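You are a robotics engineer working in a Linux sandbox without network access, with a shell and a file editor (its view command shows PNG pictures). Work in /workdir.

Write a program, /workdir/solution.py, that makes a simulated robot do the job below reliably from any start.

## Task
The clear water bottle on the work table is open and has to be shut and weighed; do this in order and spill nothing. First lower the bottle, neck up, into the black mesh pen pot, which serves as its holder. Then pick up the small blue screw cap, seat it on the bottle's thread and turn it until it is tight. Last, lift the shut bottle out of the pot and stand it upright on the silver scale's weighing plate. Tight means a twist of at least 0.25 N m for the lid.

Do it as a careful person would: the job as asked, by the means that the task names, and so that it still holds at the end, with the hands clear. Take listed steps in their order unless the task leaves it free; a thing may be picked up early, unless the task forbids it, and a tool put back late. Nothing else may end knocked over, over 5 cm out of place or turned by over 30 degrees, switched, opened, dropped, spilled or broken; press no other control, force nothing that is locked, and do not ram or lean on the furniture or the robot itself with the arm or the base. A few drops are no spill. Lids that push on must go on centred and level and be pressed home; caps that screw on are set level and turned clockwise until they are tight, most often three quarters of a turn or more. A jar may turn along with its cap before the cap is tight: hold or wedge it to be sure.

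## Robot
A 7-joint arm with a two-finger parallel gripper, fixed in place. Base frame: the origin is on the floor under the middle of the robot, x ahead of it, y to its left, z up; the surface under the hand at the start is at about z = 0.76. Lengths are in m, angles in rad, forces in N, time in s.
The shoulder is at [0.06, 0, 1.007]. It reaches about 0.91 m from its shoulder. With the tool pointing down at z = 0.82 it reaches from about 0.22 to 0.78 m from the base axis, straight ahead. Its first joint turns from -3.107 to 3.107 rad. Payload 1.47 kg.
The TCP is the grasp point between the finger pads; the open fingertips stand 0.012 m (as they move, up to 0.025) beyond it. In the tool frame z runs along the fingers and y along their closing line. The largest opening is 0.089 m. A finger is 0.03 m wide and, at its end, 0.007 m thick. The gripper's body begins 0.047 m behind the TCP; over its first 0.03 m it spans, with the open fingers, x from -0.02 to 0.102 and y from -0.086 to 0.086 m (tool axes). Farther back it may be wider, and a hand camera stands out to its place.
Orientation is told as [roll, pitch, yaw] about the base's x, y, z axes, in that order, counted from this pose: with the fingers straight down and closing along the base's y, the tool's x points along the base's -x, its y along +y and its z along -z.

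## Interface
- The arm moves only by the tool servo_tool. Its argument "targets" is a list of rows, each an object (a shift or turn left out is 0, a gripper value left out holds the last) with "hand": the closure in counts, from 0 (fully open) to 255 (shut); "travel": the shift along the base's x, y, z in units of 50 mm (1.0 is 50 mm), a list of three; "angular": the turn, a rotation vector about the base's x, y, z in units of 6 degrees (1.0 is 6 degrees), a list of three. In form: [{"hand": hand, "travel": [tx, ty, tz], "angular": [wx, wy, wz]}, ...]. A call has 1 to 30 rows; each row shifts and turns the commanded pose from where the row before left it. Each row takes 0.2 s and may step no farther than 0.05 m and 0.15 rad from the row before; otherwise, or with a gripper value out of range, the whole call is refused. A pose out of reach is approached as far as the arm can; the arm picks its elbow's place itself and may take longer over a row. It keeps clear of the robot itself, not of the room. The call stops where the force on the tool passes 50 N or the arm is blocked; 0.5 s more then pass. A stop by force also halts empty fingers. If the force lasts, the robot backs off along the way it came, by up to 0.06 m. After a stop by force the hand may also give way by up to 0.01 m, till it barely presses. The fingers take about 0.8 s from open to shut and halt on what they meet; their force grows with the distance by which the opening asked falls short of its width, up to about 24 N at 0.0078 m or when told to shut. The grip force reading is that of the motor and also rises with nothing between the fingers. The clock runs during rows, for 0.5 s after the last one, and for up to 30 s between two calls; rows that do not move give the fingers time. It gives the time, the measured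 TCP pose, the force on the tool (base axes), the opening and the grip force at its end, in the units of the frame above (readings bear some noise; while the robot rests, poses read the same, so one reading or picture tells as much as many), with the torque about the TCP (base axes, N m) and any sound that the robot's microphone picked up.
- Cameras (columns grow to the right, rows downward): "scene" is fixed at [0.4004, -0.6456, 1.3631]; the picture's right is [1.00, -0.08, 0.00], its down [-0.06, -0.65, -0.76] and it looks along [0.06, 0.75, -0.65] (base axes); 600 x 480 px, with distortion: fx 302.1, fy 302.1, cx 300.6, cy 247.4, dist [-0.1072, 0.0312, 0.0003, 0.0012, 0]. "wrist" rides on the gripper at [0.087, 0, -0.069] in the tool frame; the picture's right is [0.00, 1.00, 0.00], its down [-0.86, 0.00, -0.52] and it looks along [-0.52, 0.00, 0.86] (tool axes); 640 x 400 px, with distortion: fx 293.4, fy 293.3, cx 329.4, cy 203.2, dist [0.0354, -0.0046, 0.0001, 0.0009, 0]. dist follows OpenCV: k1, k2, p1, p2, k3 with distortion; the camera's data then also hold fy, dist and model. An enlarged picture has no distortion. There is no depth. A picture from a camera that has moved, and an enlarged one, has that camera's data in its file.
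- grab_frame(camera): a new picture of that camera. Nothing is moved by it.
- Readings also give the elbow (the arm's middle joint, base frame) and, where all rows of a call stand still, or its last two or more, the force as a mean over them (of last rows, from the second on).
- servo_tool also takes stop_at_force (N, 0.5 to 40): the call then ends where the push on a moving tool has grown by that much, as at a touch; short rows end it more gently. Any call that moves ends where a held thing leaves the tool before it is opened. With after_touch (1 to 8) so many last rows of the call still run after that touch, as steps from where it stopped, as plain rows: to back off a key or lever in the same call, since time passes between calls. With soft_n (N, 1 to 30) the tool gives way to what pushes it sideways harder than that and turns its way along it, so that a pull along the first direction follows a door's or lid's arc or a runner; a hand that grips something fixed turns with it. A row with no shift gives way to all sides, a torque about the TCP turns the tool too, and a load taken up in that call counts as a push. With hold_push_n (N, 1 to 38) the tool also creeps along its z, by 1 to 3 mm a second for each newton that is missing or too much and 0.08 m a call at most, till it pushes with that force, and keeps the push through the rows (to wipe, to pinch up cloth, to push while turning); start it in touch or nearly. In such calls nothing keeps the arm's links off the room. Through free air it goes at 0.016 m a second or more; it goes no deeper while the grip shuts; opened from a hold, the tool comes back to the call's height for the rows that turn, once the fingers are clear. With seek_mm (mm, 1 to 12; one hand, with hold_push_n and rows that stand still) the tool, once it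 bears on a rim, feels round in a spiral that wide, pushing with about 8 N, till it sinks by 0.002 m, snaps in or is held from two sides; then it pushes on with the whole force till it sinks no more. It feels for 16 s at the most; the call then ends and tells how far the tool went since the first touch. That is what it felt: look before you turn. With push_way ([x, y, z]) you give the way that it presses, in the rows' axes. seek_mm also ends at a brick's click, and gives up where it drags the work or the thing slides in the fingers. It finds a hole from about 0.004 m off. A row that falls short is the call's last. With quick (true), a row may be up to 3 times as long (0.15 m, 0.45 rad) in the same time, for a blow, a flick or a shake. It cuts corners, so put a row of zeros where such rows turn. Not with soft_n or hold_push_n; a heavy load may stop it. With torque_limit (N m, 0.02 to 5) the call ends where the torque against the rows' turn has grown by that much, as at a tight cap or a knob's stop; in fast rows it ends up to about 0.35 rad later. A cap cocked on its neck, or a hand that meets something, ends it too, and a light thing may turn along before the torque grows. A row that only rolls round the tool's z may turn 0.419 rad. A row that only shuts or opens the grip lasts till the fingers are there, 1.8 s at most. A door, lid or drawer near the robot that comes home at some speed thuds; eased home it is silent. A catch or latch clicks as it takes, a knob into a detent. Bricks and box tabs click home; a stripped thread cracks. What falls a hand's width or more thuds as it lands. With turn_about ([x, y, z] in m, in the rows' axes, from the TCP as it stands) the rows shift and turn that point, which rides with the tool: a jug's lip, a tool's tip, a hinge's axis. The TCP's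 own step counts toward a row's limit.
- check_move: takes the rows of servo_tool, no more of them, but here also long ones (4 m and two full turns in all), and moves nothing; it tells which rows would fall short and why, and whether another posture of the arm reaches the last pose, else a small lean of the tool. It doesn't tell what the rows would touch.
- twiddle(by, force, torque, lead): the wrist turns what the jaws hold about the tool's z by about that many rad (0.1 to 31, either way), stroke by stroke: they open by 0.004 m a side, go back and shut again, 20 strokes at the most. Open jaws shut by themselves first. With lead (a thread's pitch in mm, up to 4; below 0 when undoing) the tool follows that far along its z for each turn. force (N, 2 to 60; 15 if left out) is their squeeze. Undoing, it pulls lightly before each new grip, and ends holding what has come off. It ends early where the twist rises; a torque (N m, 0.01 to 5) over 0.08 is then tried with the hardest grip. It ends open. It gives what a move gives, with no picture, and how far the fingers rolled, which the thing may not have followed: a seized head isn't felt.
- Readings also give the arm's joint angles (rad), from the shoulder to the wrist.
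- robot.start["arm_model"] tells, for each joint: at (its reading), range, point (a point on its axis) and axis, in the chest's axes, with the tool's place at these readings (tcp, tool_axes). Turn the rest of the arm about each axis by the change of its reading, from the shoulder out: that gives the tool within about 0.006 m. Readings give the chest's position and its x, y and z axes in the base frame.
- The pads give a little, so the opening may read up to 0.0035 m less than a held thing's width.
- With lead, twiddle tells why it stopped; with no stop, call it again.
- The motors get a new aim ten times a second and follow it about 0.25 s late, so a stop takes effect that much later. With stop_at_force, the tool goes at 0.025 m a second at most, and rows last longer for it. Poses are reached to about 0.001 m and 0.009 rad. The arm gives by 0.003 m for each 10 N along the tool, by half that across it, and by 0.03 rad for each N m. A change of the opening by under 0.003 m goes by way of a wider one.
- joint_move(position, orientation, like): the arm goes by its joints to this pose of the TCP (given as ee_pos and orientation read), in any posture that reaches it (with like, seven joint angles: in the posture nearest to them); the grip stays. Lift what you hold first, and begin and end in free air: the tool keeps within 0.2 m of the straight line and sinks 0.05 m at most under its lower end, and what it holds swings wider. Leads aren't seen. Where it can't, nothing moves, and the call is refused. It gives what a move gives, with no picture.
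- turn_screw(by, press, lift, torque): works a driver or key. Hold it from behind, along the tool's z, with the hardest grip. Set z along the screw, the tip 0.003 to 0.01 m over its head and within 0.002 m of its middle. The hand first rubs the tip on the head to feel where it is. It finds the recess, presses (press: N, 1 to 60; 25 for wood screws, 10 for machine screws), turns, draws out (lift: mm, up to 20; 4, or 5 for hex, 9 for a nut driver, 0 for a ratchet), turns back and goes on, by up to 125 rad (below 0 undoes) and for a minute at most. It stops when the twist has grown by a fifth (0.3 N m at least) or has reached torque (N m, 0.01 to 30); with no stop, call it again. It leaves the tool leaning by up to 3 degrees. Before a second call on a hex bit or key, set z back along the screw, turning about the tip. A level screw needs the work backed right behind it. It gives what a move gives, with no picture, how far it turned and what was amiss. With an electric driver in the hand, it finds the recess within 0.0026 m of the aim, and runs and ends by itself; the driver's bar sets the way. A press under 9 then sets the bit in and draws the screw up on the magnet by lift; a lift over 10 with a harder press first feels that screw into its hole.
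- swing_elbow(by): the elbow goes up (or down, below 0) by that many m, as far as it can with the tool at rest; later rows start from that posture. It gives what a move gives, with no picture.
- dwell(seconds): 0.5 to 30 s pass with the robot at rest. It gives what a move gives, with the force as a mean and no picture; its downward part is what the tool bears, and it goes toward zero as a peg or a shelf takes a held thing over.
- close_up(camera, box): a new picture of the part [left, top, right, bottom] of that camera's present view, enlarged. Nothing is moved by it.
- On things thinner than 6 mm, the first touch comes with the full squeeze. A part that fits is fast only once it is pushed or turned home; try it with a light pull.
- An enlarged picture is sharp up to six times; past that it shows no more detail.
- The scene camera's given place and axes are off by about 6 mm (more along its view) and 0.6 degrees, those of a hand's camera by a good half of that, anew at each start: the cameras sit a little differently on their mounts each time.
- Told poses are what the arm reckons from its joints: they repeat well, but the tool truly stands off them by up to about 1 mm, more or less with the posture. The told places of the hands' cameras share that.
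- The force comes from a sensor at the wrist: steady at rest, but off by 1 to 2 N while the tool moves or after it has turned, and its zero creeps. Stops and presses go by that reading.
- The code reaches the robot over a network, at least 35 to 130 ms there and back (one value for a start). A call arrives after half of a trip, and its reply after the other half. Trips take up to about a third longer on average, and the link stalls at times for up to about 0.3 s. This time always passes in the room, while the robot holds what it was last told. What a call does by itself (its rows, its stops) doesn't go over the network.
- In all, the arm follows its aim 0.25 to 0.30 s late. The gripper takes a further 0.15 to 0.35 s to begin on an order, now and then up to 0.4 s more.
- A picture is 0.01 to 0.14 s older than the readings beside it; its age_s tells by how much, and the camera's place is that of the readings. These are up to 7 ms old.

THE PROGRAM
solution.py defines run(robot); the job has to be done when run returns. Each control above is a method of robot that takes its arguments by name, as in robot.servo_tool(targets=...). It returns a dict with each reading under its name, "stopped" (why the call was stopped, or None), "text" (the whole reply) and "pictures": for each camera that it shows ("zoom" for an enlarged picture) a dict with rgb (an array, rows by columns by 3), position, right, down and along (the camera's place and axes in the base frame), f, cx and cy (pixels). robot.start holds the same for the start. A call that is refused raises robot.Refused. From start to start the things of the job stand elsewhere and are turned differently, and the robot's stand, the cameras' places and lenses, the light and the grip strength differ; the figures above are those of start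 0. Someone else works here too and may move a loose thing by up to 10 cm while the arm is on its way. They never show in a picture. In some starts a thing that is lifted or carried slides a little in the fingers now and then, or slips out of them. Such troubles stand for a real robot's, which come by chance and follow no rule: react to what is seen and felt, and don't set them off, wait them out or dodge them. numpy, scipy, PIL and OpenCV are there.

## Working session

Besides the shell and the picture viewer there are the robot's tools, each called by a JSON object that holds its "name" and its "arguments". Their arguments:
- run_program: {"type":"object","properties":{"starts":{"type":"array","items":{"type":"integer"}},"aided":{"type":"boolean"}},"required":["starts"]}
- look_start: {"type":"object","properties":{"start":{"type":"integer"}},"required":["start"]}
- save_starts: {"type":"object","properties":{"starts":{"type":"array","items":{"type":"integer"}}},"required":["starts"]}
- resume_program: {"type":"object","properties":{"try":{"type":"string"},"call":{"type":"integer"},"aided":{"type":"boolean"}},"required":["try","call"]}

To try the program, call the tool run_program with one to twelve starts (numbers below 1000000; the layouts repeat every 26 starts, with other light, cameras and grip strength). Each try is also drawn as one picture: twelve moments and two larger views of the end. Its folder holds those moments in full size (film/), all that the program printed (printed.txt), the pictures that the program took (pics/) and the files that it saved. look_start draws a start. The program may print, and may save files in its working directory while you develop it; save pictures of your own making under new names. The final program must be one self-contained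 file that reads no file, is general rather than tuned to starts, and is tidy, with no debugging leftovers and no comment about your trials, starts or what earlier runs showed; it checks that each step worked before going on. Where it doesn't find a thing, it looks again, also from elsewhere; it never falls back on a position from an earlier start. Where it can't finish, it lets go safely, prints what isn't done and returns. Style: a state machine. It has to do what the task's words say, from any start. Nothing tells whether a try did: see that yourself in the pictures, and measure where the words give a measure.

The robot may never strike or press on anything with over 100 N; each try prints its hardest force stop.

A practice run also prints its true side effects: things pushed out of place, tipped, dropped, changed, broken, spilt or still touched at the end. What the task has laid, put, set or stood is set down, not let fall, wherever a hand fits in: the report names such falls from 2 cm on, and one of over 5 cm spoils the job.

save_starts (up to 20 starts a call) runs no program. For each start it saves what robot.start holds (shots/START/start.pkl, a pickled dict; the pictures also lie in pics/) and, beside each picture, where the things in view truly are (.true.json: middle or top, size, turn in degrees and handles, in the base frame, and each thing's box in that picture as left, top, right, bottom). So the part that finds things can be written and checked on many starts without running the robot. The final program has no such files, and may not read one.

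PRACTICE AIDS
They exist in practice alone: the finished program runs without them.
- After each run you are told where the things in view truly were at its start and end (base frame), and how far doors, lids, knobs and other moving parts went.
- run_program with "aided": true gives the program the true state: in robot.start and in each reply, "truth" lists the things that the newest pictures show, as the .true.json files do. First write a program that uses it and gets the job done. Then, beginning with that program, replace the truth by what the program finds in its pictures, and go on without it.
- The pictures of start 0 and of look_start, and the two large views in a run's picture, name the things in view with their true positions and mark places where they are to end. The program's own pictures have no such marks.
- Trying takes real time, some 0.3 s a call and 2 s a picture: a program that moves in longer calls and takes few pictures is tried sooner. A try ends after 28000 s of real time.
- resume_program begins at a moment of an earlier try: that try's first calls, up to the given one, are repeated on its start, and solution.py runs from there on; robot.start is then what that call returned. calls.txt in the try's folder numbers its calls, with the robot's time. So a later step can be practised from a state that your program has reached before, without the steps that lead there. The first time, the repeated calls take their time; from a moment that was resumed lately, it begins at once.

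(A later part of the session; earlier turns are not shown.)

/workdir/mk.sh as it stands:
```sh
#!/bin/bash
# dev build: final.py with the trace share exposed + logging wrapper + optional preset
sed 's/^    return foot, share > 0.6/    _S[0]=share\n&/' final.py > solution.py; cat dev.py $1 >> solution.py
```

{"name": "run_program", "arguments": {"starts": [6006,6007,6008,6009,6010,6011,6012,6013,6014,6015,6016,6017]}}

```text
start 6006: the program ran to its end; ended at 185 s after 134 calls; force stops 0; side effects: none; picture: runs/063_start6006/film.png
truly, at the start (base frame, m): water bottle middle [0.528, 0.033, 0.866], turned -120.0 degrees; pen pot middle [0.628, -0.111, 0.809], turned -57.0 degrees; kitchen scale pan top [0.343, -0.38, 0.778], turned -90.0 degrees; kraft box lid lip middle [0.572, 0.18, 0.824], turned to 79.0 degrees (shut 90.0, open 0.0); kraft box front wall middle [0.578, 0.18, 0.801], turned to 90.5 degrees (shut 90.0, open 0.0); kraft box lid middle [0.634, 0.18, 0.843], turned to 90.6 degrees (shut 90.0, open 0.0); kraft box right lid flap middle [0.634, 0.087, 0.827], turned to 77.0 degrees (shut 90.0, open 0.0); lid middle [0.255, -0.1, 0.766], turned -90.0 degrees
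truly, at the end (base frame, m): water bottle middle [0.343, -0.384, 0.884], turned 162.0 degrees; pen pot middle [0.63, -0.112, 0.809], turned -59.0 degrees; kitchen scale pan top [0.343, -0.38, 0.778], turned -90.0 degrees; lid middle [0.343, -0.384, 0.988], turned 37.0 degrees; kitchen scale middle [0.325, -0.38, 0.769], turned -90.0 degrees; kitchen scale tare button middle [0.239, -0.435, 0.779], slid to -0.0 (shut 0.0, open 0.002)
truly, parts that move: kraft box lid lip turns from 90 (shut) to 0 (open) degrees: 79 at the start, 79 to 79 on the way, 79 at the end; kraft box front wall turns from 90 (shut) to 0 (open) degrees: 90.5 at the start, 90.5 to 90.5 on the way, 90.5 at the end; kraft box lid turns from 90 (shut) to 0 (open) degrees: 90.6 at the start, 90.6 to 90.6 on the way, 90.6 at the end; kraft box right lid flap turns from 90 (shut) to 0 (open) degrees: 77 at the start, 77 to 77 on the way, 77 at the end; kraft box right lip tab turns from 90 (shut) to 0 (open) degrees: 90 at the start, 90 to 90 on the way, 90 at the end; kraft box right side wall turns from 90 (shut) to 0 (open) degrees: 90 at the start, 90 to 90 on the way, 90 at the end; kraft box left lid flap turns from 90 (shut) to 0 (open) degrees: 77 at the start, 77 to 77 on the way, 77 at the end; kraft box right front flap turns from 90 (shut) to 0 (open) degrees: 90 at the start, 90 to 90 on the way, 90 at the end
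Done: the bottle is shut tight and stands on the scale.

start 6007: the program ran to its end; ended at 190 s after 138 calls; force stops 0; side effects: none; picture: runs/063_start6007/film.png
truly, at the start (base frame, m): water bottle middle [0.356, 0.449, 0.866], turned 13.0 degrees; pen pot middle [0.61, 0.303, 0.809], turned -59.0 degrees; kitchen scale pan top [0.583, 0.046, 0.778], turned -45.0 degrees; kraft box lid lip middle [0.35, 0.604, 0.824], turned to 79.0 degrees (shut 90.0, open 0.0); kraft box left lip tab middle [0.299, 0.677, 0.821], turned to 90.0 degrees (shut 90.0, open 0.0); kraft box front wall middle [0.354, 0.608, 0.801], turned to 90.5 degrees (shut 90.0, open 0.0); kraft box lid middle [0.393, 0.648, 0.843], turned to 90.6 degrees (shut 90.0, open 0.0); kraft box right lip tab middle [0.422, 0.553, 0.821], turned to 90.0 degrees (shut 90.0, open 0.0); kraft box left lid flap middle [0.328, 0.713, 0.827], turned to 77.0 degrees (shut 90.0, open 0.0); kraft box left side wall middle [0.333, 0.709, 0.801], turned to 90.0 degrees (shut 90.0, open 0.0)
truly, at the end (base frame, m): water bottle middle [0.582, 0.049, 0.884], turned -53.0 degrees; pen pot middle [0.611, 0.304, 0.809], turned -61.0 degrees; lid middle [0.582, 0.049, 0.988], turned 79.0 degrees; kitchen scale middle [0.571, 0.033, 0.769], turned -45.0 degrees; kitchen scale tare button middle [0.549, -0.066, 0.779], slid to -0.0 (shut 0.0, open 0.002); twenty-ninth blank left front flap middle [0.859, -0.014, 0.761], turned to 0.0 degrees (shut 90.0, open 0.0); nineteenth blank left front flap middle [0.869, -0.011, 0.769], turned to -0.0 degrees (shut 90.0, open 0.0); twenty-sixth blank left front flap middle [0.864, -0.007, 0.763], turned to 0.0 degrees (shut 90.0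, open 0.0); twenty-second blank left front flap middle [0.869, -0.009, 0.767], turned to -0.0 degrees (shut 90.0, open 0.0)
truly, parts that move: kraft box lid lip turns from 90 (shut) to 0 (open) degrees: 79 at the start, 79 to 79 on the way, 79 at the end; kraft box left lip tab turns from 90 (shut) to 0 (open) degrees: 90 at the start, 90 to 90 on the way, 90 at the end; kraft box front wall turns from 90 (shut) to 0 (open) degrees: 90.5 at the start, 90.5 to 90.5 on the way, 90.5 at the end; kraft box lid turns from 90 (shut) to 0 (open) degrees: 90.6 at the start, 90.6 to 90.6 on the way, 90.6 at the end; kraft box right lip tab turns from 90 (shut) to 0 (open) degrees: 90 at the start, 90 to 90 on the way, 90 at the end; kraft box left lid flap turns from 90 (shut) to 0 (open) degrees: 77 at the start, 77 to 77 on the way, 77 at the end; kraft box left side wall turns from 90 (shut) to 0 (open) degrees: 90 at the start, 90 to 90 on the way, 90 at the end; kraft box right lid flap turns from 90 (shut) to 0 (open) degrees: 77 at the start, 77 to 77 on the way, 77 at the end
Done: the bottle is shut tight and stands on the scale.

start 6008: the program ran to its end; ended at 190 s after 139 calls; force stops 0; side effects: none; picture: runs/063_start6008/film.png
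truly, at the start (base frame, m): water bottle middle [0.06, 0.589, 0.866], turned -143.0 degrees; pen pot middle [0.283, 0.556, 0.809], turned -124.0 degrees; kitchen scale pan top [0.38, 0.378, 0.778], turned 0.0 degrees; kraft box lid lip middle [-0.18, 0.607, 0.824], turned to 79.0 degrees (shut 90.0, open 0.0); kraft box right lip tab middle [-0.093, 0.623, 0.821], turned to 90.0 degrees (shut 90.0, open 0.0); kraft box lid middle [-0.18, 0.669, 0.843], turned to 90.6 degrees (shut 90.0, open 0.0); kraft box front wall middle [-0.18, 0.613, 0.801], turned to 90.5 degrees (shut 90.0, open 0.0); kraft box right lid flap middle [-0.088, 0.669, 0.827], turned to 77.0 degrees (shut 90.0, open 0.0)
truly, at the end (base frame, m): water bottle middle [0.382, 0.378, 0.884], turned 165.0 degrees; pen pot middle [0.284, 0.56, 0.809], turned -129.0 degrees; lid middle [0.382, 0.378, 0.988], turned 126.0 degrees; kitchen scale middle [0.38, 0.36, 0.769], turned 0.0 degrees; kitchen scale tare button middle [0.435, 0.274, 0.779], slid to -0.0 (shut 0.0, open 0.002)
truly, parts that move: kraft box lid lip turns from 90 (shut) to 0 (open) degrees: 79 at the start, 79 to 79 on the way, 79 at the end; kraft box right lip tab turns from 90 (shut) to 0 (open) degrees: 90 at the start, 90 to 90 on the way, 90 at the end; kraft box lid turns from 90 (shut) to 0 (open) degrees: 90.6 at the start, 90.6 to 90.6 on the way, 90.6 at the end; kraft box front wall turns from 90 (shut) to 0 (open) degrees: 90.5 at the start, 90.5 to 90.5 on the way, 90.5 at the end; kraft box right lid flap turns from 90 (shut) to 0 (open) degrees: 77 at the start, 77 to 77 on the way, 77 at the end; kraft box right side wall turns from 90 (shut) to 0 (open) degrees: 90 at the start, 90 to 90 on the way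, 90 at the end; kraft box left lid flap turns from 90 (shut) to 0 (open) degrees: 77 at the start, 77 to 77 on the way, 77 at the end; kraft box right front flap turns from 90 (shut) to 0 (open) degrees: 90 at the start, 90 to 90 on the way, 90 at the end
Done: the bottle is shut tight and stands on the scale.

start 6009: the program ran to its end; ended at 217 s after 157 calls; force stops 0; side effects: none; picture: runs/063_start6009/film.png
truly, at the start (base frame, m): water bottle middle [0.584, 0.061, 0.866], turned -135.0 degrees; pen pot middle [0.607, -0.176, 0.809], turned -100.0 degrees; kitchen scale pan top [0.468, -0.38, 0.778], turned -90.0 degrees; lid middle [0.38, -0.1, 0.766], turned -90.0 degrees
truly, at the end (base frame, m): water bottle middle [0.468, -0.383, 0.884], turned 162.0 degrees; pen pot middle [0.608, -0.178, 0.809], turned -104.0 degrees; kitchen scale pan top [0.468, -0.38, 0.778], turned -90.0 degrees; lid middle [0.468, -0.383, 0.988], turned 33.0 degrees; kitchen scale middle [0.45, -0.38, 0.769], turned -90.0 degrees; kitchen scale tare button middle [0.364, -0.435, 0.779], slid to -0.0 (shut 0.0, open 0.002); top blank left front flap middle [0.555, -0.638, 0.783], turned to -0.0 degrees (shut 90.0, open 0.0); eleventh blank left front flap middle [0.557, -0.63, 0.775], turned to -0.0 degrees (shut 90.0, open 0.0); nineteenth blank left front flap middle [0.557, -0.623, 0.769], turned to -0.0 degrees (shut 90.0, open 0.0); twenty-sixth blank left front flap middle [0.556, -0.616, 0.763], turned to 0.0 degrees (shut 90.0, open 0.0); twenty-ninth blank left front flap middle [0.547, -0.617, 0.761], turned to 0.0 degrees (shut 90.0, open 0.0)
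truly, parts that move: kraft box lid lip turns from 90 (shut) to 0 (open) degrees: 79 at the start, 79 to 79 on the way, 79 at the end; kraft box right lid flap turns from 90 (shut) to 0 (open) degrees: 77 at the start, 77 to 77 on the way, 77 at the end; kraft box lid turns from 90 (shut) to 0 (open) degrees: 90.6 at the start, 90.6 to 90.6 on the way, 90.6 at the end; kraft box front wall turns from 90 (shut) to 0 (open) degrees: 90.5 at the start, 90.5 to 90.5 on the way, 90.5 at the end; kraft box right side wall turns from 90 (shut) to 0 (open) degrees: 90 at the start, 90 to 90 on the way, 90 at the end; kraft box left lip tab turns from 90 (shut) to 0 (open) degrees: 90 at the start, 90 to 90 on the way, 90 at the end; kraft box left lid flap turns from 90 (shut) to 0 (open) degrees: 77 at the start, 77 to 77 on the way, 77 at the end; kraft box left side wall turns from 90 (shut) to 0 (open) degrees: 90 at the start, 90 to 90 on the way, 90 at the end
take_bottle: the bottle did not come up with the hand
Done: the bottle is shut tight and stands on the scale.

start 6010: the program ran to its end; ended at 201 s after 141 calls; force stops 0; side effects: none; picture: runs/063_start6010/film.png
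truly, at the start (base frame, m): water bottle middle [0.6, -0.003, 0.866], turned 159.0 degrees; pen pot middle [0.732, -0.139, 0.809], turned 145.0 degrees; kitchen scale pan top [0.468, -0.49, 0.778], turned -90.0 degrees; lid middle [0.38, -0.21, 0.766], turned -90.0 degrees; kitchen scale middle [0.45, -0.49, 0.769], turned -90.0 degrees
truly, at the end (base frame, m): water bottle middle [0.467, -0.492, 0.884], turned 101.0 degrees; pen pot middle [0.733, -0.14, 0.809], turned 143.0 degrees; kitchen scale pan top [0.468, -0.49, 0.778], turned -90.0 degrees; lid middle [0.467, -0.492, 0.988], turned 34.0 degrees; kitchen scale middle [0.45, -0.49, 0.769], turned -90.0 degrees; kitchen scale tare button middle [0.364, -0.545, 0.779], slid to -0.0 (shut 0.0, open 0.002); top blank left front flap middle [0.505, -0.638, 0.783], turned to -0.0 degrees (shut 90.0, open 0.0); third blank left front flap middle [0.507, -0.637, 0.781], turned to -0.0 degrees (shut 90.0, open 0.0); seventh blank left front flap middle [0.507, -0.635, 0.778], turned to -0.0 degrees (shut 90.0, open 0.0); eleventh blank left front flap middle [0.507, -0.63, 0.775], turned to -0.0 degrees (shut 90.0, open 0.0); fifteenth blank left front flap middle [0.508, -0.628, 0.772], turned to -0.0 degrees (shut 90.0, open 0.0); sixteenth blank left front flap middle [0.507, -0.628, 0.771], turned to -0.0 degrees (shut 90.0, open 0.0); nineteenth blank left front flap middle [0.507, -0.623, 0.769], turned to -0.0 degrees (shut 90.0, open 0.0); twentieth blank left front flap middle [0.507, -0.623, 0.768], turned to -0.0 degrees (shut 90.0, open 0.0); twenty-first blank left front flap middle [0.507, -0.622, 0.767], turned to -0.0 degrees (shut 90.0, open 0.0); twenty-second blank left front flap middle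 [0.508, -0.62, 0.767], turned to -0.0 degrees (shut 90.0, open 0.0)
truly, parts that move: kraft box lid lip turns from 90 (shut) to 0 (open) degrees: 79 at the start, 79 to 79 on the way, 79 at the end; kraft box lid turns from 90 (shut) to 0 (open) degrees: 90.6 at the start, 90.6 to 90.6 on the way, 90.6 at the end; kraft box right lid flap turns from 90 (shut) to 0 (open) degrees: 77 at the start, 77 to 77 on the way, 77 at the end; kraft box front wall turns from 90 (shut) to 0 (open) degrees: 90.5 at the start, 90.5 to 90.5 on the way, 90.5 at the end; kraft box left lid flap turns from 90 (shut) to 0 (open) degrees: 77 at the start, 77 to 77 on the way, 77 at the end; kraft box right lip tab turns from 90 (shut) to 0 (open) degrees: 90 at the start, 90 to 90 on the way, 90 at the end; kraft box right side wall turns from 90 (shut) to 0 (open) degrees: 90 at the start, 90 to 90 on the way, 90 at the end; kraft box left lip tab turns from 90 (shut) to 0 (open) degrees: 90 at the start, 90 to 90 on the way, 90 at the end
Done: the bottle is shut tight and stands on the scale.

start 6011: the program ran to its end; ended at 201 s after 149 calls; force stops 0; side effects: none; picture: runs/063_start6011/film.png
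truly, at the start (base frame, m): water bottle middle [0.025, 0.626, 0.866], turned 108.0 degrees; pen pot middle [0.094, 0.74, 0.809], turned 76.0 degrees; kitchen scale pan top [0.454, 0.518, 0.778], turned 0.0 degrees
truly, at the end (base frame, m): water bottle middle [0.45, 0.517, 0.884], turned 41.0 degrees; pen pot middle [0.093, 0.74, 0.809], turned 74.0 degrees; kitchen scale pan top [0.454, 0.518, 0.778], turned 0.0 degrees; lid middle [0.45, 0.517, 0.988], turned 82.0 degrees; kitchen scale middle [0.454, 0.5, 0.769], turned 0.0 degrees; kitchen scale tare button middle [0.509, 0.414, 0.779], slid to -0.0 (shut 0.0, open 0.002); top blank left front flap middle [0.638, 0.556, 0.783], turned to -0.0 degrees (shut 90.0, open 0.0); third blank left front flap middle [0.637, 0.557, 0.781], turned to -0.0 degrees (shut 90.0, open 0.0); eleventh blank left front flap middle [0.63, 0.557, 0.775], turned to -0.0 degrees (shut 90.0, open 0.0); seventh blank left front flap middle [0.635, 0.558, 0.778], turned to -0.0 degrees (shut 90.0, open 0.0); nineteenth blank left front flap middle [0.623, 0.557, 0.769], turned to -0.0 degrees (shut 90.0, open 0.0); fifteenth blank left front flap middle [0.628, 0.558, 0.772], turned to -0.0 degrees (shut 90.0, open 0.0); twenty-second blank left front flap middle [0.62, 0.558, 0.767], turned to -0.0 degrees (shut 90.0, open 0.0); twenty-sixth blank left front flap middle [0.616, 0.556, 0.763], turned to 0.0 degrees (shut 90.0, open 0.0); twenty-seventh blank left front flap middle [0.616, 0.556, 0.763], turned to 0.0 degrees (shut 90.0, open 0.0); twenty-ninth blank left front flap middle [0.617, 0.548, 0.761], turned to 0.0 degrees (shut 90.0, open 0.0)
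truly, parts that move: kraft box right lip tab turns from 90 (shut) to 0 (open) degrees: 90 at the start, 90 to 90 on the way, 90 at the end; kraft box lid lip turns from 90 (shut) to 0 (open) degrees: 79 at the start, 79 to 79 on the way, 79 at the end; kraft box right lid flap turns from 90 (shut) to 0 (open) degrees: 77 at the start, 77 to 77 on the way, 77 at the end; kraft box lid turns from 90 (shut) to 0 (open) degrees: 90.6 at the start, 90.6 to 90.6 on the way, 90.6 at the end; kraft box front wall turns from 90 (shut) to 0 (open) degrees: 90.5 at the start, 90.5 to 90.5 on the way, 90.5 at the end; kraft box right side wall turns from 90 (shut) to 0 (open) degrees: 90 at the start, 90 to 90 on the way, 90 at the end; kraft box left lid flap turns from 90 (shut) to 0 (open) degrees: 77 at the start, 77 to 77 on the way, 77 at the end; kraft box left lip tab turns from 90 (shut) to 0 (open) degrees: 90 at the start, 90 to 90 on the way, 90 at the end
Done: the bottle is shut tight and stands on the scale.

start 6012: the program ran to its end; ended at 184 s after 134 calls; force stops 0; side effects: none; picture: runs/063_start6012/film.png
truly, at the start (base frame, m): water bottle middle [0.171, 0.519, 0.866], turned -112.0 degrees; pen pot middle [-0.001, 0.528, 0.809], turned -147.0 degrees; kitchen scale pan top [0.38, 0.413, 0.778], turned 0.0 degrees; kitchen scale tare button middle [0.435, 0.309, 0.779], slid to -0.0 (shut 0.0, open 0.002)
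truly, at the end (base frame, m): water bottle middle [0.378, 0.414, 0.884], turned -160.0 degrees; pen pot middle [-0.001, 0.529, 0.809], turned -150.0 degrees; lid middle [0.378, 0.414, 0.988], turned 117.0 degrees; kitchen scale middle [0.38, 0.395, 0.769], turned 0.0 degrees; kitchen scale tare button middle [0.435, 0.309, 0.779], slid to -0.0 (shut 0.0, open 0.002); top blank left front flap middle [0.638, 0.556, 0.783], turned to -0.0 degrees (shut 90.0, open 0.0); second blank left front flap middle [0.638, 0.556, 0.782], turned to -0.0 degrees (shut 90.0, open 0.0); third blank left front flap middle [0.637, 0.557, 0.781], turned to -0.0 degrees (shut 90.0, open 0.0); fourth blank left front flap middle [0.637, 0.556, 0.781], turned to -0.0 degrees (shut 90.0, open 0.0); eleventh blank left front flap middle [0.63, 0.557, 0.775], turned to -0.0 degrees (shut 90.0, open 0.0); fifth blank left front flap middle [0.636, 0.557, 0.78], turned to -0.0 degrees (shut 90.0, open 0.0); sixth blank left front flap middle [0.636, 0.556, 0.779], turned to -0.0 degrees (shut 90.0, open 0.0); twenty-ninth blank left front flap middle [0.617, 0.548, 0.761], turned to 0.0 degrees (shut 90.0, open 0.0); twelfth blank left front flap middle [0.63, 0.557, 0.774], turned to -0.0 degrees (shut 90.0, open 0.0); nineteenth blank left front flap middle [0.623, 0.557, 0.769], turned to -0.0 degrees (shut 90.0, open 0.0); seventh blank left front flap middle [0.635, 0.558, 0.778], turned to -0.0 degrees (shut 90.0, open 0.0)
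truly, parts that move: kitchen scale tare button slides from 0 (shut) to 2 (open) mm: -0 at the start, -0 to -0 on the way, -0 at the end; kraft box right lip tab turns from 90 (shut) to 0 (open) degrees: 90 at the start, 90 to 90 on the way, 90 at the end; kraft box right lid flap turns from 90 (shut) to 0 (open) degrees: 77 at the start, 77 to 77 on the way, 77 at the end; kraft box right side wall turns from 90 (shut) to 0 (open) degrees: 90 at the start, 90 to 90 on the way, 90 at the end; kraft box right front flap turns from 90 (shut) to 0 (open) degrees: 90 at the start, 90 to 90 on the way, 90 at the end; kraft box lid lip turns from 90 (shut) to 0 (open) degrees: 79 at the start, 79 to 79 on the way, 79 at the end; kraft box lid turns from 90 (shut) to 0 (open) degrees: 90.6 at the start, 90.6 to 90.6 on the way, 90.6 at the end; kraft box front wall turns from 90 (shut) to 0 (open) degrees: 90.5 at the start, 90.5 to 90.5 on the way, 90.5 at the end
Done: the bottle is shut tight and stands on the scale.

start 6013: the program ran to its end; ended at 258 s after 182 calls; force stops 0; side effects: none; picture: runs/063_start6013/film.png
truly, at the start (base frame, m): water bottle middle [0.078, 0.548, 0.866], turned 118.0 degrees; pen pot middle [0.084, 0.667, 0.809], turned 69.0 degrees; kitchen scale pan top [0.43, 0.44, 0.778], turned 0.0 degrees; kraft box lid lip middle [-0.13, 0.669, 0.824], turned to 79.0 degrees (shut 90.0, open 0.0); kraft box front wall middle [-0.13, 0.675, 0.801], turned to 90.5 degrees (shut 90.0, open 0.0); kraft box lid middle [-0.13, 0.731, 0.843], turned to 90.6 degrees (shut 90.0, open 0.0); lid middle [0.15, 0.352, 0.766], turned 0.0 degrees; kraft box right lid flap middle [-0.038, 0.731, 0.827], turned to 77.0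 degrees (shut 90.0, open 0.0)
truly, at the end (base frame, m): water bottle middle [0.43, 0.444, 0.884], turned 39.0 degrees; pen pot middle [0.087, 0.675, 0.809], turned 60.0 degrees; lid middle [0.43, 0.444, 0.988], turned 84.0 degrees; kitchen scale middle [0.43, 0.422, 0.769], turned 0.0 degrees; kitchen scale tare button middle [0.485, 0.336, 0.779], slid to -0.0 (shut 0.0, open 0.002); top blank left front flap middle [0.688, 0.606, 0.783], turned to -0.0 degrees (shut 90.0, open 0.0); third blank left front flap middle [0.687, 0.607, 0.781], turned to -0.0 degrees (shut 90.0, open 0.0); twenty-ninth blank left front flap middle [0.667, 0.598, 0.761], turned to 0.0 degrees (shut 90.0, open 0.0); eleventh blank left front flap middle [0.68, 0.607, 0.775], turned to -0.0 degrees (shut 90.0, open 0.0); nineteenth blank left front flap middle [0.673, 0.607, 0.769], turned to -0.0 degrees (shut 90.0, open 0.0); twenty-sixth blank left front flap middle [0.666, 0.606, 0.763], turned to 0.0 degrees (shut 90.0, open 0.0); seventh blank left front flap middle [0.685, 0.608, 0.778], turned to -0.0 degrees (shut 90.0, open 0.0); fifteenth blank left front flap middle [0.678, 0.608, 0.772], turned to -0.0 degrees (shut 90.0, open 0.0); twenty-second blank left front flap middle [0.67, 0.608, 0.767], turned to -0.0 degrees (shut 90.0, open 0.0)
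truly, parts that move: kraft box lid lip turns from 90 (shut) to 0 (open) degrees: 79 at the start, 79 to 79 on the way, 79 at the end; kraft box front wall turns from 90 (shut) to 0 (open) degrees: 90.5 at the start, 90.5 to 90.5 on the way, 90.5 at the end; kraft box lid turns from 90 (shut) to 0 (open) degrees: 90.6 at the start, 90.6 to 90.6 on the way, 90.6 at the end; kraft box right lid flap turns from 90 (shut) to 0 (open) degrees: 77 at the start, 77 to 77 on the way, 77 at the end; kraft box right lip tab turns from 90 (shut) to 0 (open) degrees: 90 at the start, 90 to 90 on the way, 90 at the end; kraft box right side wall turns from 90 (shut) to 0 (open) degrees: 90 at the start, 90 to 90 on the way, 90 at the end; kraft box right back flap turns from 90 (shut) to 0 (open) degrees: 94 at the start, 94 to 94 on the way, 94 at the end; kraft box back wall turns from 90 (shut) to 0 (open) degrees: 90.1 at the start, 90.1 to 90.1 on the way, 90.1 at the end
Done: the bottle is shut tight and stands on the scale.

start 6014: the program ran to its end; ended at 187 s after 135 calls; force stops 0; side effects: none; picture: runs/063_start6014/film.png
truly, at the start (base frame, m): water bottle middle [0.564, 0.067, 0.866], turned 104.0 degrees; pen pot middle [0.552, -0.117, 0.809], turned -69.0 degrees; kitchen scale pan top [0.389, -0.38, 0.778], turned -90.0 degrees
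truly, at the end (base frame, m): water bottle middle [0.392, -0.38, 0.884], turned 24.0 degrees; pen pot middle [0.563, -0.119, 0.809], turned -71.0 degrees; lid middle [0.392, -0.38, 0.988], turned 28.0 degrees; kitchen scale middle [0.371, -0.38, 0.769], turned -90.0 degrees; kitchen scale tare button middle [0.285, -0.435, 0.779], slid to -0.0 (shut 0.0, open 0.002); top blank left front flap middle [0.505, -0.638, 0.783], turned to -0.0 degrees (shut 90.0, open 0.0); eleventh blank left front flap middle [0.507, -0.63, 0.775], turned to -0.0 degrees (shut 90.0, open 0.0); nineteenth blank left front flap middle [0.507, -0.623, 0.769], turned to -0.0 degrees (shut 90.0, open 0.0); twenty-sixth blank left front flap middle [0.506, -0.616, 0.763], turned to 0.0 degrees (shut 90.0, open 0.0); twenty-ninth blank left front flap middle [0.497, -0.617, 0.761], turned to 0.0 degrees (shut 90.0, open 0.0); fifteenth blank left front flap middle [0.508, -0.628, 0.772], turned to -0.0 degrees (shut 90.0, open 0.0); twenty-second blank left front flap middle [0.508, -0.62, 0.767], turned to -0.0 degrees (shut 90.0, open 0.0)
truly, parts that move: kraft box right lid flap turns from 90 (shut) to 0 (open) degrees: 77 at the start, 77 to 77 on the way, 77 at the end; kraft box lid lip turns from 90 (shut) to 0 (open) degrees: 79 at the start, 79 to 79 on the way, 79 at the end; kraft box lid turns from 90 (shut) to 0 (open) degrees: 90.6 at the start, 90.6 to 90.6 on the way, 90.6 at the end; kraft box right side wall turns from 90 (shut) to 0 (open) degrees: 90 at the start, 90 to 90 on the way, 90 at the end; kraft box front wall turns from 90 (shut) to 0 (open) degrees: 90.5 at the start, 90.5 to 90.5 on the way, 90.5 at the end; kraft box back wall turns from 90 (shut) to 0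 (open) degrees: 90.1 at the start, 90.1 to 90.1 on the way, 90.1 at the end; kraft box left lid flap turns from 90 (shut) to 0 (open) degrees: 77 at the start, 77 to 77 on the way, 77 at the end; kraft box right lip tab turns from 90 (shut) to 0 (open) degrees: 90 at the start, 90 to 90 on the way, 90 at the end
Done: the bottle is shut tight and stands on the scale.

start 6015: the program ran to its end; ended at 188 s after 135 calls; force stops 0; side effects: none; picture: runs/063_start6015/film.png
truly, at the start (base frame, m): water bottle middle [0.035, 0.609, 0.866], turned 89.0 degrees; pen pot middle [0.132, 0.582, 0.809], turned 88.0 degrees; kitchen scale pan top [0.38, 0.384, 0.778], turned 0.0 degrees; lid middle [0.1, 0.296, 0.766], turned 0.0 degrees; kraft box lid lip middle [-0.18, 0.613, 0.824], turned to 79.0 degrees (shut 90.0, open 0.0)
truly, at the end (base frame, m): water bottle middle [0.38, 0.384, 0.884], turned 29.0 degrees; pen pot middle [0.132, 0.583, 0.809], turned 87.0 degrees; lid middle [0.38, 0.384, 0.988], turned 120.0 degrees; kitchen scale middle [0.38, 0.366, 0.769], turned 0.0 degrees; kitchen scale tare button middle [0.435, 0.28, 0.779], slid to -0.0 (shut 0.0, open 0.002)
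truly, parts that move: kraft box lid lip turns from 90 (shut) to 0 (open) degrees: 79 at the start, 79 to 79 on the way, 79 at the end; kraft box right lid flap turns from 90 (shut) to 0 (open) degrees: 77 at the start, 77 to 77 on the way, 77 at the end; kraft box right lip tab turns from 90 (shut) to 0 (open) degrees: 90 at the start, 90 to 90 on the way, 90 at the end; kraft box right side wall turns from 90 (shut) to 0 (open) degrees: 90 at the start, 90 to 90 on the way, 90 at the end; kraft box lid turns from 90 (shut) to 0 (open) degrees: 90.6 at the start, 90.6 to 90.6 on the way, 90.6 at the end; kraft box front wall turns from 90 (shut) to 0 (open) degrees: 90.5 at the start, 90.5 to 90.5 on the way, 90.5 at the end; kraft box back wall turns from 90 (shut) to 0 (open) degrees: 90.1 at the start, 90.1 to 90.1 on the way, 90.1 at the end; kraft box left lid flap turns from 90 (shut) to 0 (open) degrees: 77 at the start, 77 to 77 on the way, 77 at the end
Done: the bottle is shut tight and stands on the scale.

start 6016: the program ran to its end; ended at 182 s after 136 calls; force stops 0; side effects: none; picture: runs/063_start6016/film.png
truly, at the start (base frame, m): water bottle middle [0.546, 0.063, 0.866], turned -173.0 degrees; pen pot middle [0.56, -0.213, 0.809], turned -55.0 degrees; kitchen scale pan top [0.468, -0.465, 0.778], turned -90.0 degrees
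truly, at the end (base frame, m): water bottle middle [0.465, -0.464, 0.884], turned 116.0 degrees; pen pot middle [0.562, -0.215, 0.809], turned -58.0 degrees; kitchen scale pan top [0.468, -0.465, 0.778], turned -90.0 degrees; lid middle [0.465, -0.464, 0.988], turned 47.0 degrees; kitchen scale middle [0.45, -0.465, 0.769], turned -90.0 degrees; kitchen scale tare button middle [0.364, -0.52, 0.779], slid to -0.0 (shut 0.0, open 0.002); top blank left front flap middle [0.505, -0.638, 0.783], turned to -0.0 degrees (shut 90.0, open 0.0); seventh blank left front flap middle [0.507, -0.635, 0.778], turned to -0.0 degrees (shut 90.0, open 0.0); eleventh blank left front flap middle [0.507, -0.63, 0.775], turned to -0.0 degrees (shut 90.0, open 0.0); fifteenth blank left front flap middle [0.508, -0.628, 0.772], turned to -0.0 degrees (shut 90.0, open 0.0); nineteenth blank left front flap middle [0.507, -0.623, 0.769], turned to -0.0 degrees (shut 90.0, open 0.0); twenty-second blank left front flap middle [0.508, -0.62, 0.767], turned to -0.0 degrees (shut 90.0, open 0.0); twenty-sixth blank left front flap middle [0.506, -0.616, 0.763], turned to 0.0 degrees (shut 90.0, open 0.0); twenty-ninth blank left front flap middle [0.497, -0.617, 0.761], turned to 0.0 degrees (shut 90.0, open 0.0); top blank left side wall middle [0.603, -0.645, 0.783], turned to -0.0 degrees (shut 90.0, open 0.0); second blank left side wall middle [0.604, -0.645, 0.782], turned to -0.0 degrees (shut 90.0, open 0.0)
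truly, parts that move: kraft box lid lip turns from 90 (shut) to 0 (open) degrees: 79 at the start, 79 to 79 on the way, 79 at the end; kraft box lid turns from 90 (shut) to 0 (open) degrees: 90.6 at the start, 90.6 to 90.6 on the way, 90.6 at the end; kraft box front wall turns from 90 (shut) to 0 (open) degrees: 90.5 at the start, 90.5 to 90.5 on the way, 90.5 at the end; kraft box right lid flap turns from 90 (shut) to 0 (open) degrees: 77 at the start, 77 to 77 on the way, 77 at the end; kraft box left lid flap turns from 90 (shut) to 0 (open) degrees: 77 at the start, 77 to 77 on the way, 77 at the end; kraft box right side wall turns from 90 (shut) to 0 (open) degrees: 90 at the start, 90 to 90 on the way, 90 at the end; kraft box right lip tab turns from 90 (shut) to 0 (open) degrees: 90 at the start, 90 to 90 on the way, 90 at the end; kitchen scale tare button slides from 0 (shut) to 2 (open) mm: -0 at the start, -0 to -0 on the way, -0 at the end
Done: the bottle is shut tight and stands on the scale.

start 6017: the program ran to its end; ended at 176 s after 133 calls; force stops 0; side effects: none; picture: runs/063_start6017/film.png
truly, at the start (base frame, m): water bottle middle [0.034, 0.519, 0.866], turned 160.0 degrees; pen pot middle [0.156, 0.546, 0.809], turned 40.0 degrees; kitchen scale pan top [0.38, 0.474, 0.778], turned 0.0 degrees; lid middle [0.1, 0.386, 0.766], turned 0.0 degrees
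truly, at the end (base frame, m): water bottle middle [0.377, 0.473, 0.884], turned 112.0 degrees; pen pot middle [0.155, 0.547, 0.809], turned 39.0 degrees; kitchen scale pan top [0.38, 0.474, 0.778], turned 0.0 degrees; lid middle [0.377, 0.473, 0.988], turned 113.0 degrees; kitchen scale middle [0.38, 0.456, 0.769], turned 0.0 degrees; kitchen scale tare button middle [0.435, 0.37, 0.779], slid to -0.0 (shut 0.0, open 0.002); top blank left front flap middle [0.638, 0.556, 0.783], turned to -0.0 degrees (shut 90.0, open 0.0); third blank left front flap middle [0.637, 0.557, 0.781], turned to -0.0 degrees (shut 90.0, open 0.0); fourth blank left front flap middle [0.637, 0.556, 0.781], turned to -0.0 degrees (shut 90.0, open 0.0); eleventh blank left front flap middle [0.63, 0.557, 0.775], turned to -0.0 degrees (shut 90.0, open 0.0); sixth blank left front flap middle [0.636, 0.556, 0.779], turned to -0.0 degrees (shut 90.0, open 0.0); nineteenth blank left front flap middle [0.623, 0.557, 0.769], turned to -0.0 degrees (shut 90.0, open 0.0); seventh blank left front flap middle [0.635, 0.558, 0.778], turned to -0.0 degrees (shut 90.0, open 0.0); thirteenth blank left front flap middle [0.63, 0.557, 0.774], turned to -0.0 degrees (shut 90.0, open 0.0); twenty-sixth blank left front flap middle [0.616, 0.556, 0.763], turned to 0.0 degrees (shut 90.0, open 0.0); twentieth blank left front flap middle [0.622, 0.557, 0.768], turned to -0.0 degrees (shut 90.0, open 0.0)
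truly, parts that move: kraft box right lip tab turns from 90 (shut) to 0 (open) degrees: 90 at the start, 90 to 90 on the way, 90 at the end; kraft box right lid flap turns from 90 (shut) to 0 (open) degrees: 77 at the start, 77 to 77 on the way, 77 at the end; kraft box lid lip turns from 90 (shut) to 0 (open) degrees: 79 at the start, 79 to 79 on the way, 79 at the end; kraft box right side wall turns from 90 (shut) to 0 (open) degrees: 90 at the start, 90 to 90 on the way, 90 at the end; kraft box front wall turns from 90 (shut) to 0 (open) degrees: 90.5 at the start, 90.5 to 90.5 on the way, 90.5 at the end; kraft box lid turns from 90 (shut) to 0 (open) degrees: 90.6 at the start, 90.6 to 90.6 on the way, 90.6 at the end; kraft box right front flap turns from 90 (shut) to 0 (open) degrees: 90 at the start, 90 to 90 on the way, 90 at the end; kitchen scale tare button slides from 0 (shut) to 2 (open) mm: -0 at the start, -0 to -0 on the way, -0 at the end
Done: the bottle is shut tight and stands on the scale.
```

```bash
cd /workdir; cat > ends.py <<'E'
import sys,glob
from PIL import Image, ImageDraw
R=sorted(sum([glob.glob(f'runs/{p}*') for p in sys.argv[1:]],[]))
M=Image.new('RGB',(4*450,360*((len(R)+3)//4)))
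for k,r in enumerate(R):
    im=Image.open(sorted(glob.glob(r+'/film/*.png'))[-1]).convert('RGB').crop((70,0,570,400)).resize((450,360)); ImageDraw.Draw(im).text((4,4),r[5:],fill=(255,0,255)); M.paste(im,(450*(k%4),360*(k//4)))
M.save('v/ends.png')
E
python ends.py 063; ls runs/063_start6013; awk '{printf "%s:%s:%s ",$1,$2,substr($4,1,5)}' runs/063_start6013/calls.txt
```

```text
calls.txt
film
film.png
pics
printed.txt
solution.py
1:4.5:joint 2:4.5:grab_ 3:7.8:servo 4:7.8:grab_ 5:11.5:servo 6:11.6:grab_ 7:11.7:close 8:12.9:servo 9:12.9:grab_ 10:13.0:close 11:16.3:servo 12:16.3:grab_ 13:16.4:close 14:22.2:servo 15:22.3:grab_ 16:22.4:close 17:25.6:servo 18:25.7:grab_ 19:25.8:close 20:26.8:servo 21:26.8:grab_ 22:26.9:close 23:28.1:servo 24:28.2:grab_ 25:28.3:close 26:29.3:servo 27:31.3:servo 28:32.3:dwell 29:34.3:servo 30:35.5:servo 31:36.5:dwell 32:39.1:servo 33:41.3:servo 34:41.4:grab_ 35:41.5:close 36:43.7:servo 37:45.9:servo 38:50.5:servo 39:51.9:servo 40:53.3:servo 41:54.8:servo 42:56.1:servo 43:56.1:grab_ 44:56.2:close 45:56.3:grab_ 46:59.1:servo 47:59.1:grab_ 48:59.2:close 49:60.2:servo 50:62.3:servo 51:62.3:grab_ 52:62.4:close 53:63.4:servo 54:64.8:servo 55:65.9:dwell 56:67.5:servo 57:67.5:grab_ 58:67.6:close 59:69.1:servo 60:71.1:servo 61:74.1:servo 62:77.0:servo 63:77.0:grab_ 64:77.1:close 65:77.2:grab_ 66:77.2:close 67:83.1:servo 68:84.2:servo 69:85.2:servo 70:86.0:servo 71:87.2:servo 72:88.2:servo 73:93.4:servo 74:94.6:servo 75:95.8:servo 76:96.9:dwell 77:98.8:servo 78:99.8:servo 79:100.9:dwell 80:102.2:servo 81:103.4:servo 82:107.6:servo 83:109.0:servo 84:110.2:servo 85:111.2:servo 86:116.6:servo 87:117.8:servo 88:119.2:servo 89:123.4:servo 90:124.8:servo 91:126.0:servo 92:127.0:servo 93:130.7:servo 94:131.7:servo 95:132.9:servo 96:134.1:servo 97:135.5:servo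 98:137.1:servo 99:138.3:servo 100:138.4:grab_ 101:138.5:close 102:140.2:servo 103:141.0:servo 104:142.0:servo 105:143.1:dwell 106:144.4:servo 107:145.6:servo 108:147.5:servo 109:148.5:servo 110:150.1:servo 111:151.1:servo 112:152.1:dwell 113:157.9:servo 114:159.0:dwell 115:165.6:servo 116:167.3:servo 117:168.3:servo 118:169.9:servo 119:171.1:servo 120:171.1:grab_ 121:171.2:close 122:172.7:servo 123:173.4:servo 124:174.4:servo 125:175.5:dwell 126:176.8:servo 127:178.0:servo 128:179.8:servo 129:180.9:servo 130:181.9:servo 131:182.9:servo 132:183.9:dwell 133:190.5:servo 134:191.6:dwell 135:198.9:servo 136:200.6:servo 137:201.6:servo 138:203.2:servo 139:204.3:servo 140:204.4:grab_ 141:204.5:close 142:206.3:servo 143:207.1:servo 144:208.1:servo 145:209.1:dwell 146:210.4:servo 147:211.6:servo 148:212.8:servo 149:213.8:servo 150:214.8:servo 151:215.9:dwell 152:221.7:servo 153:222.7:dwell 154:225.1:servo 155:226.7:servo 156:228.3:servo 157:229.5:servo 158:229.5:grab_ 159:229.6:close 160:230.8:servo 161:230.8:grab_ 162:230.9:close 163:231.9:servo 164:234.0:servo 165:235.0:dwell 166:237.0:servo 167:238.2:servo 168:239.2:dwell 169:241.8:servo 170:244.8:servo 171:244.8:grab_ 172:246.9:servo 173:248.5:servo 174:251.0:servo 175:252.4:servo 176:253.8:servo 177:255.4:servo 178:256.6:servo 179:256.7:grab_ 180:256.7:close 181:258.0:servo 182:258.0:grab_ 
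```

View /workdir/v/ends.png

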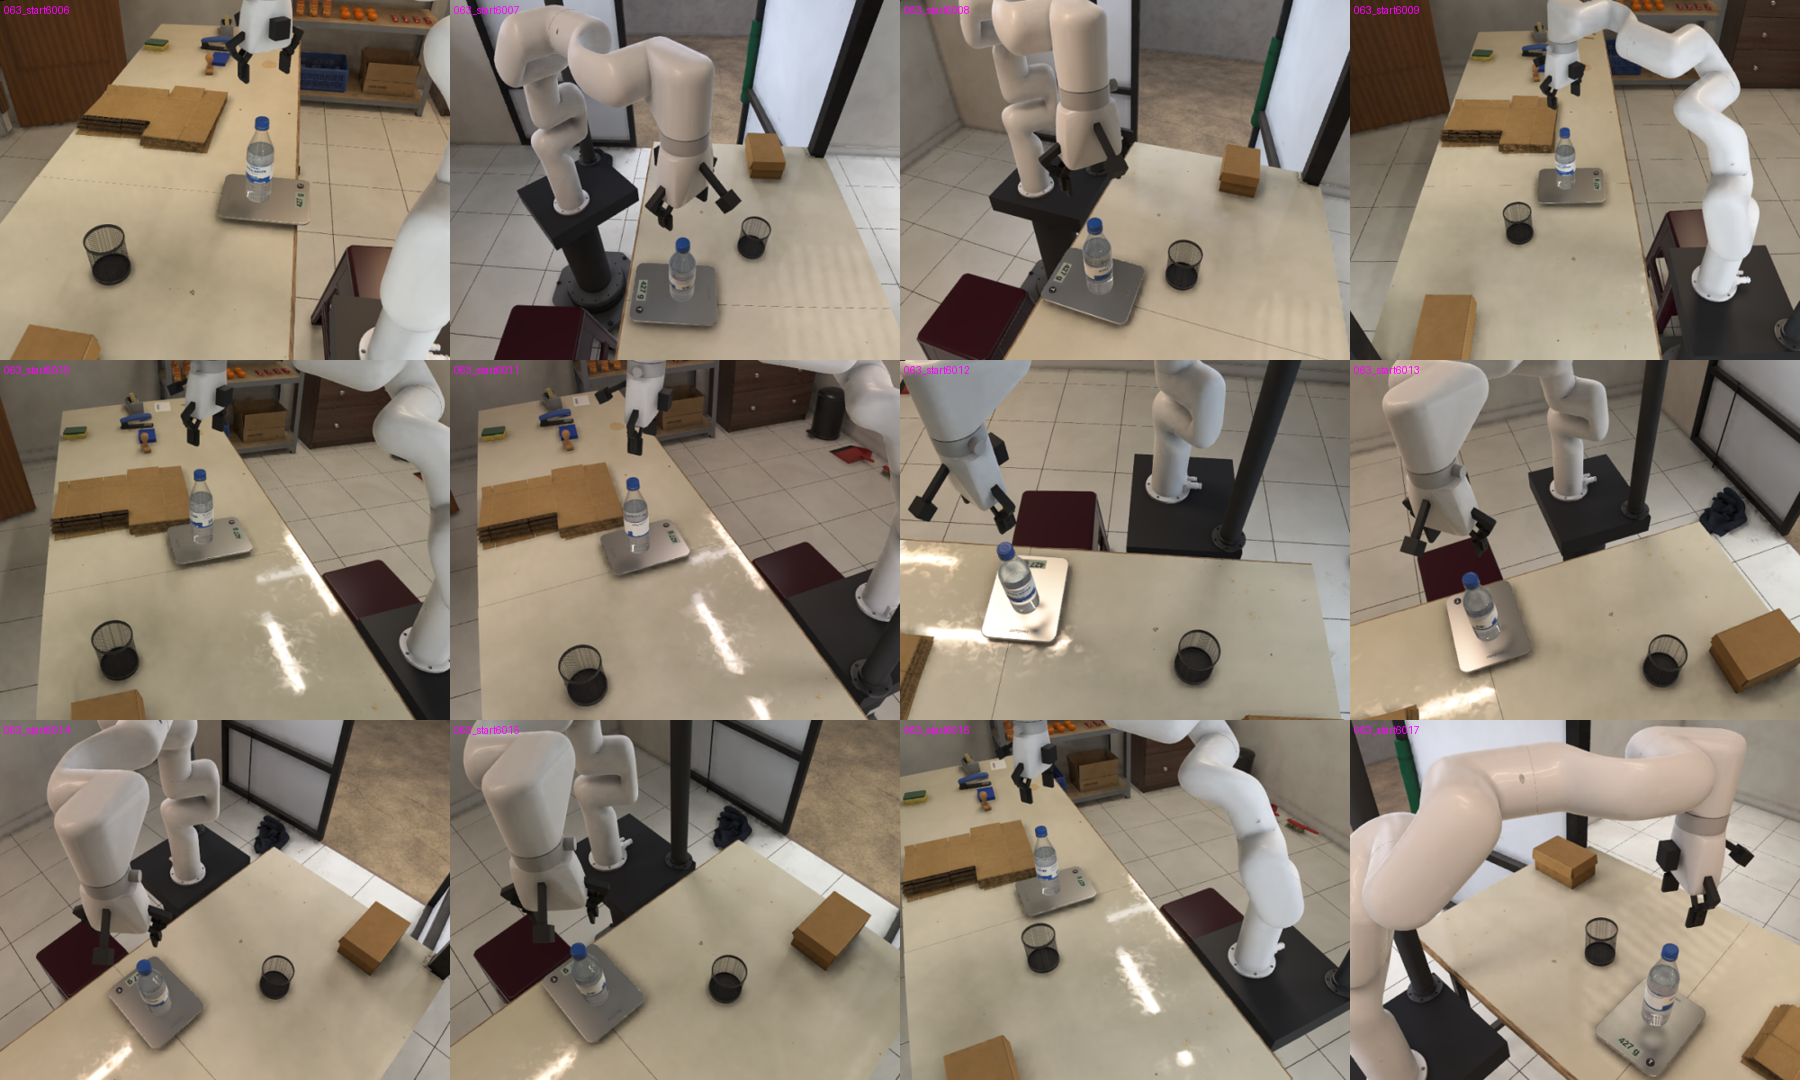

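View /workdir/runs/063_start6013/film.png

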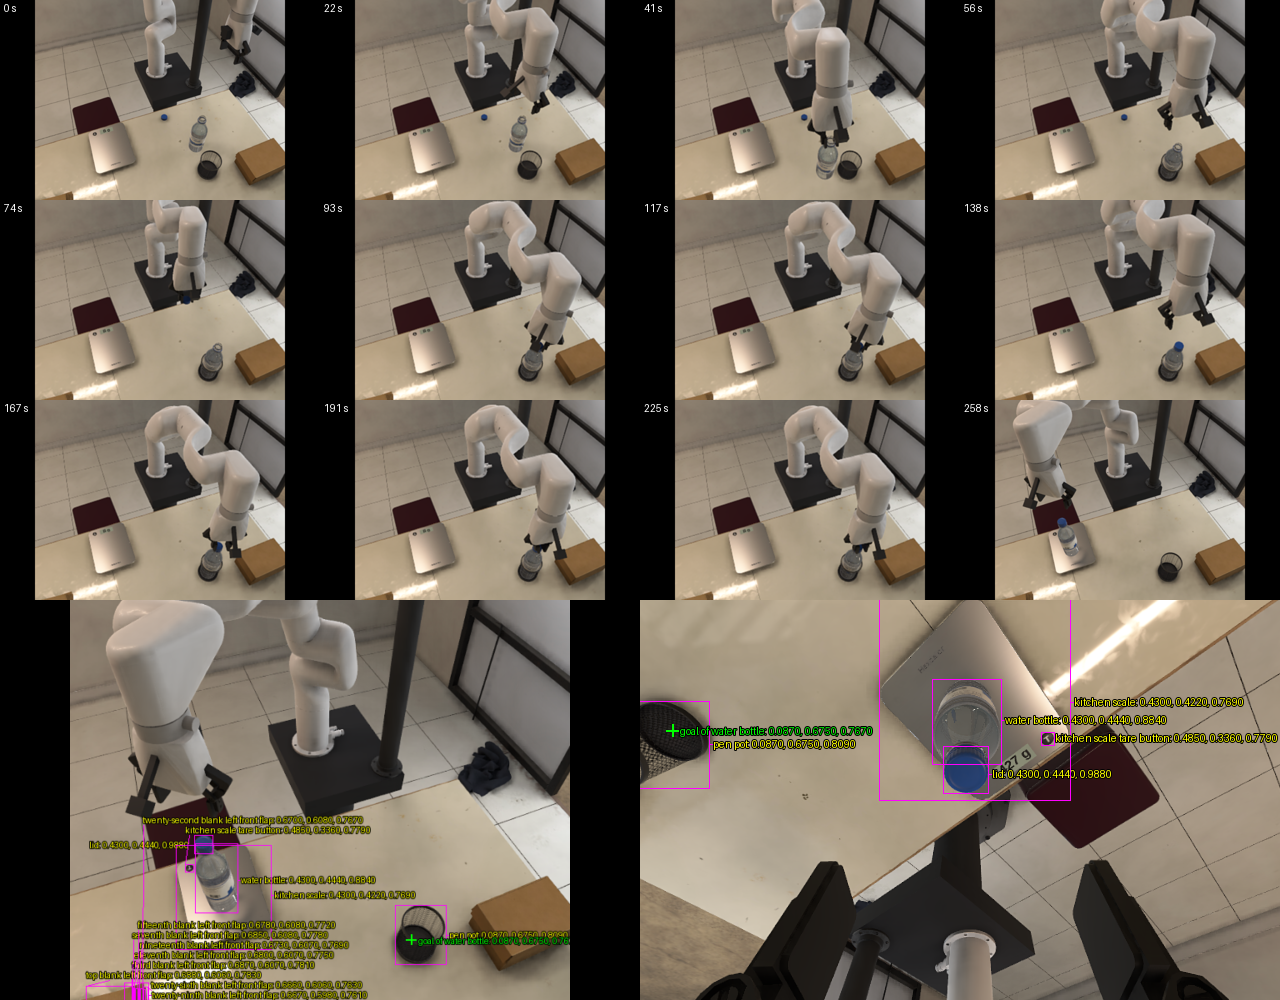

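```bash
cd /workdir && ./mk.sh
```

```text
(no output)
```

{"name": "run_program", "arguments": {"starts": [6013], "aided": true}}

```text
start 6013: the program ran to its end; ended at 260 s after 181 calls; force stops 0; side effects: none; picture: runs/064_start6013/film.png
truly, at the start (base frame, m): water bottle middle [0.078, 0.548, 0.866], turned 118.0 degrees; pen pot middle [0.084, 0.667, 0.809], turned 69.0 degrees; kitchen scale pan top [0.43, 0.44, 0.778], turned 0.0 degrees; kraft box lid lip middle [-0.13, 0.669, 0.824], turned to 79.0 degrees (shut 90.0, open 0.0); kraft box front wall middle [-0.13, 0.675, 0.801], turned to 90.5 degrees (shut 90.0, open 0.0); kraft box lid middle [-0.13, 0.731, 0.843], turned to 90.6 degrees (shut 90.0, open 0.0); lid middle [0.15, 0.352, 0.766], turned 0.0 degrees; kraft box right lid flap middle [-0.038, 0.731, 0.827], turned to 77.0 degrees (shut 90.0, open 0.0)
truly, at the end (base frame, m): water bottle middle [0.429, 0.444, 0.884], turned 47.0 degrees; pen pot middle [0.087, 0.67, 0.809], turned 64.0 degrees; lid middle [0.429, 0.444, 0.988], turned 92.0 degrees; kitchen scale middle [0.43, 0.422, 0.769], turned 0.0 degrees; kitchen scale tare button middle [0.485, 0.336, 0.779], slid to -0.0 (shut 0.0, open 0.002); top blank left front flap middle [0.688, 0.606, 0.783], turned to -0.0 degrees (shut 90.0, open 0.0); third blank left front flap middle [0.687, 0.607, 0.781], turned to -0.0 degrees (shut 90.0, open 0.0); eleventh blank left front flap middle [0.68, 0.607, 0.775], turned to -0.0 degrees (shut 90.0, open 0.0); twenty-ninth blank left front flap middle [0.667, 0.598, 0.761], turned to 0.0 degrees (shut 90.0, open 0.0); nineteenth blank left front flap middle [0.673, 0.607, 0.769], turned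 to -0.0 degrees (shut 90.0, open 0.0); seventh blank left front flap middle [0.685, 0.608, 0.778], turned to -0.0 degrees (shut 90.0, open 0.0); twenty-sixth blank left front flap middle [0.666, 0.606, 0.763], turned to 0.0 degrees (shut 90.0, open 0.0); fifteenth blank left front flap middle [0.678, 0.608, 0.772], turned to -0.0 degrees (shut 90.0, open 0.0); twenty-second blank left front flap middle [0.67, 0.608, 0.767], turned to -0.0 degrees (shut 90.0, open 0.0)
truly, parts that move: kraft box lid lip turns from 90 (shut) to 0 (open) degrees: 79 at the start, 79 to 79 on the way, 79 at the end; kraft box front wall turns from 90 (shut) to 0 (open) degrees: 90.5 at the start, 90.5 to 90.5 on the way, 90.5 at the end; kraft box lid turns from 90 (shut) to 0 (open) degrees: 90.6 at the start, 90.6 to 90.6 on the way, 90.6 at the end; kraft box right lid flap turns from 90 (shut) to 0 (open) degrees: 77 at the start, 77 to 77 on the way, 77 at the end; kraft box right lip tab turns from 90 (shut) to 0 (open) degrees: 90 at the start, 90 to 90 on the way, 90 at the end; kraft box right side wall turns from 90 (shut) to 0 (open) degrees: 90 at the start, 90 to 90 on the way, 90 at the end; kraft box right back flap turns from 90 (shut) to 0 (open) degrees: 94 at the start, 94 to 94 on the way, 94 at the end; kraft box back wall turns from 90 (shut) to 0 (open) degrees: 90.1 at the start, 90.1 to 90.1 on the way, 90.1 at the end
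Done: the bottle is shut tight and stands on the scale.
```

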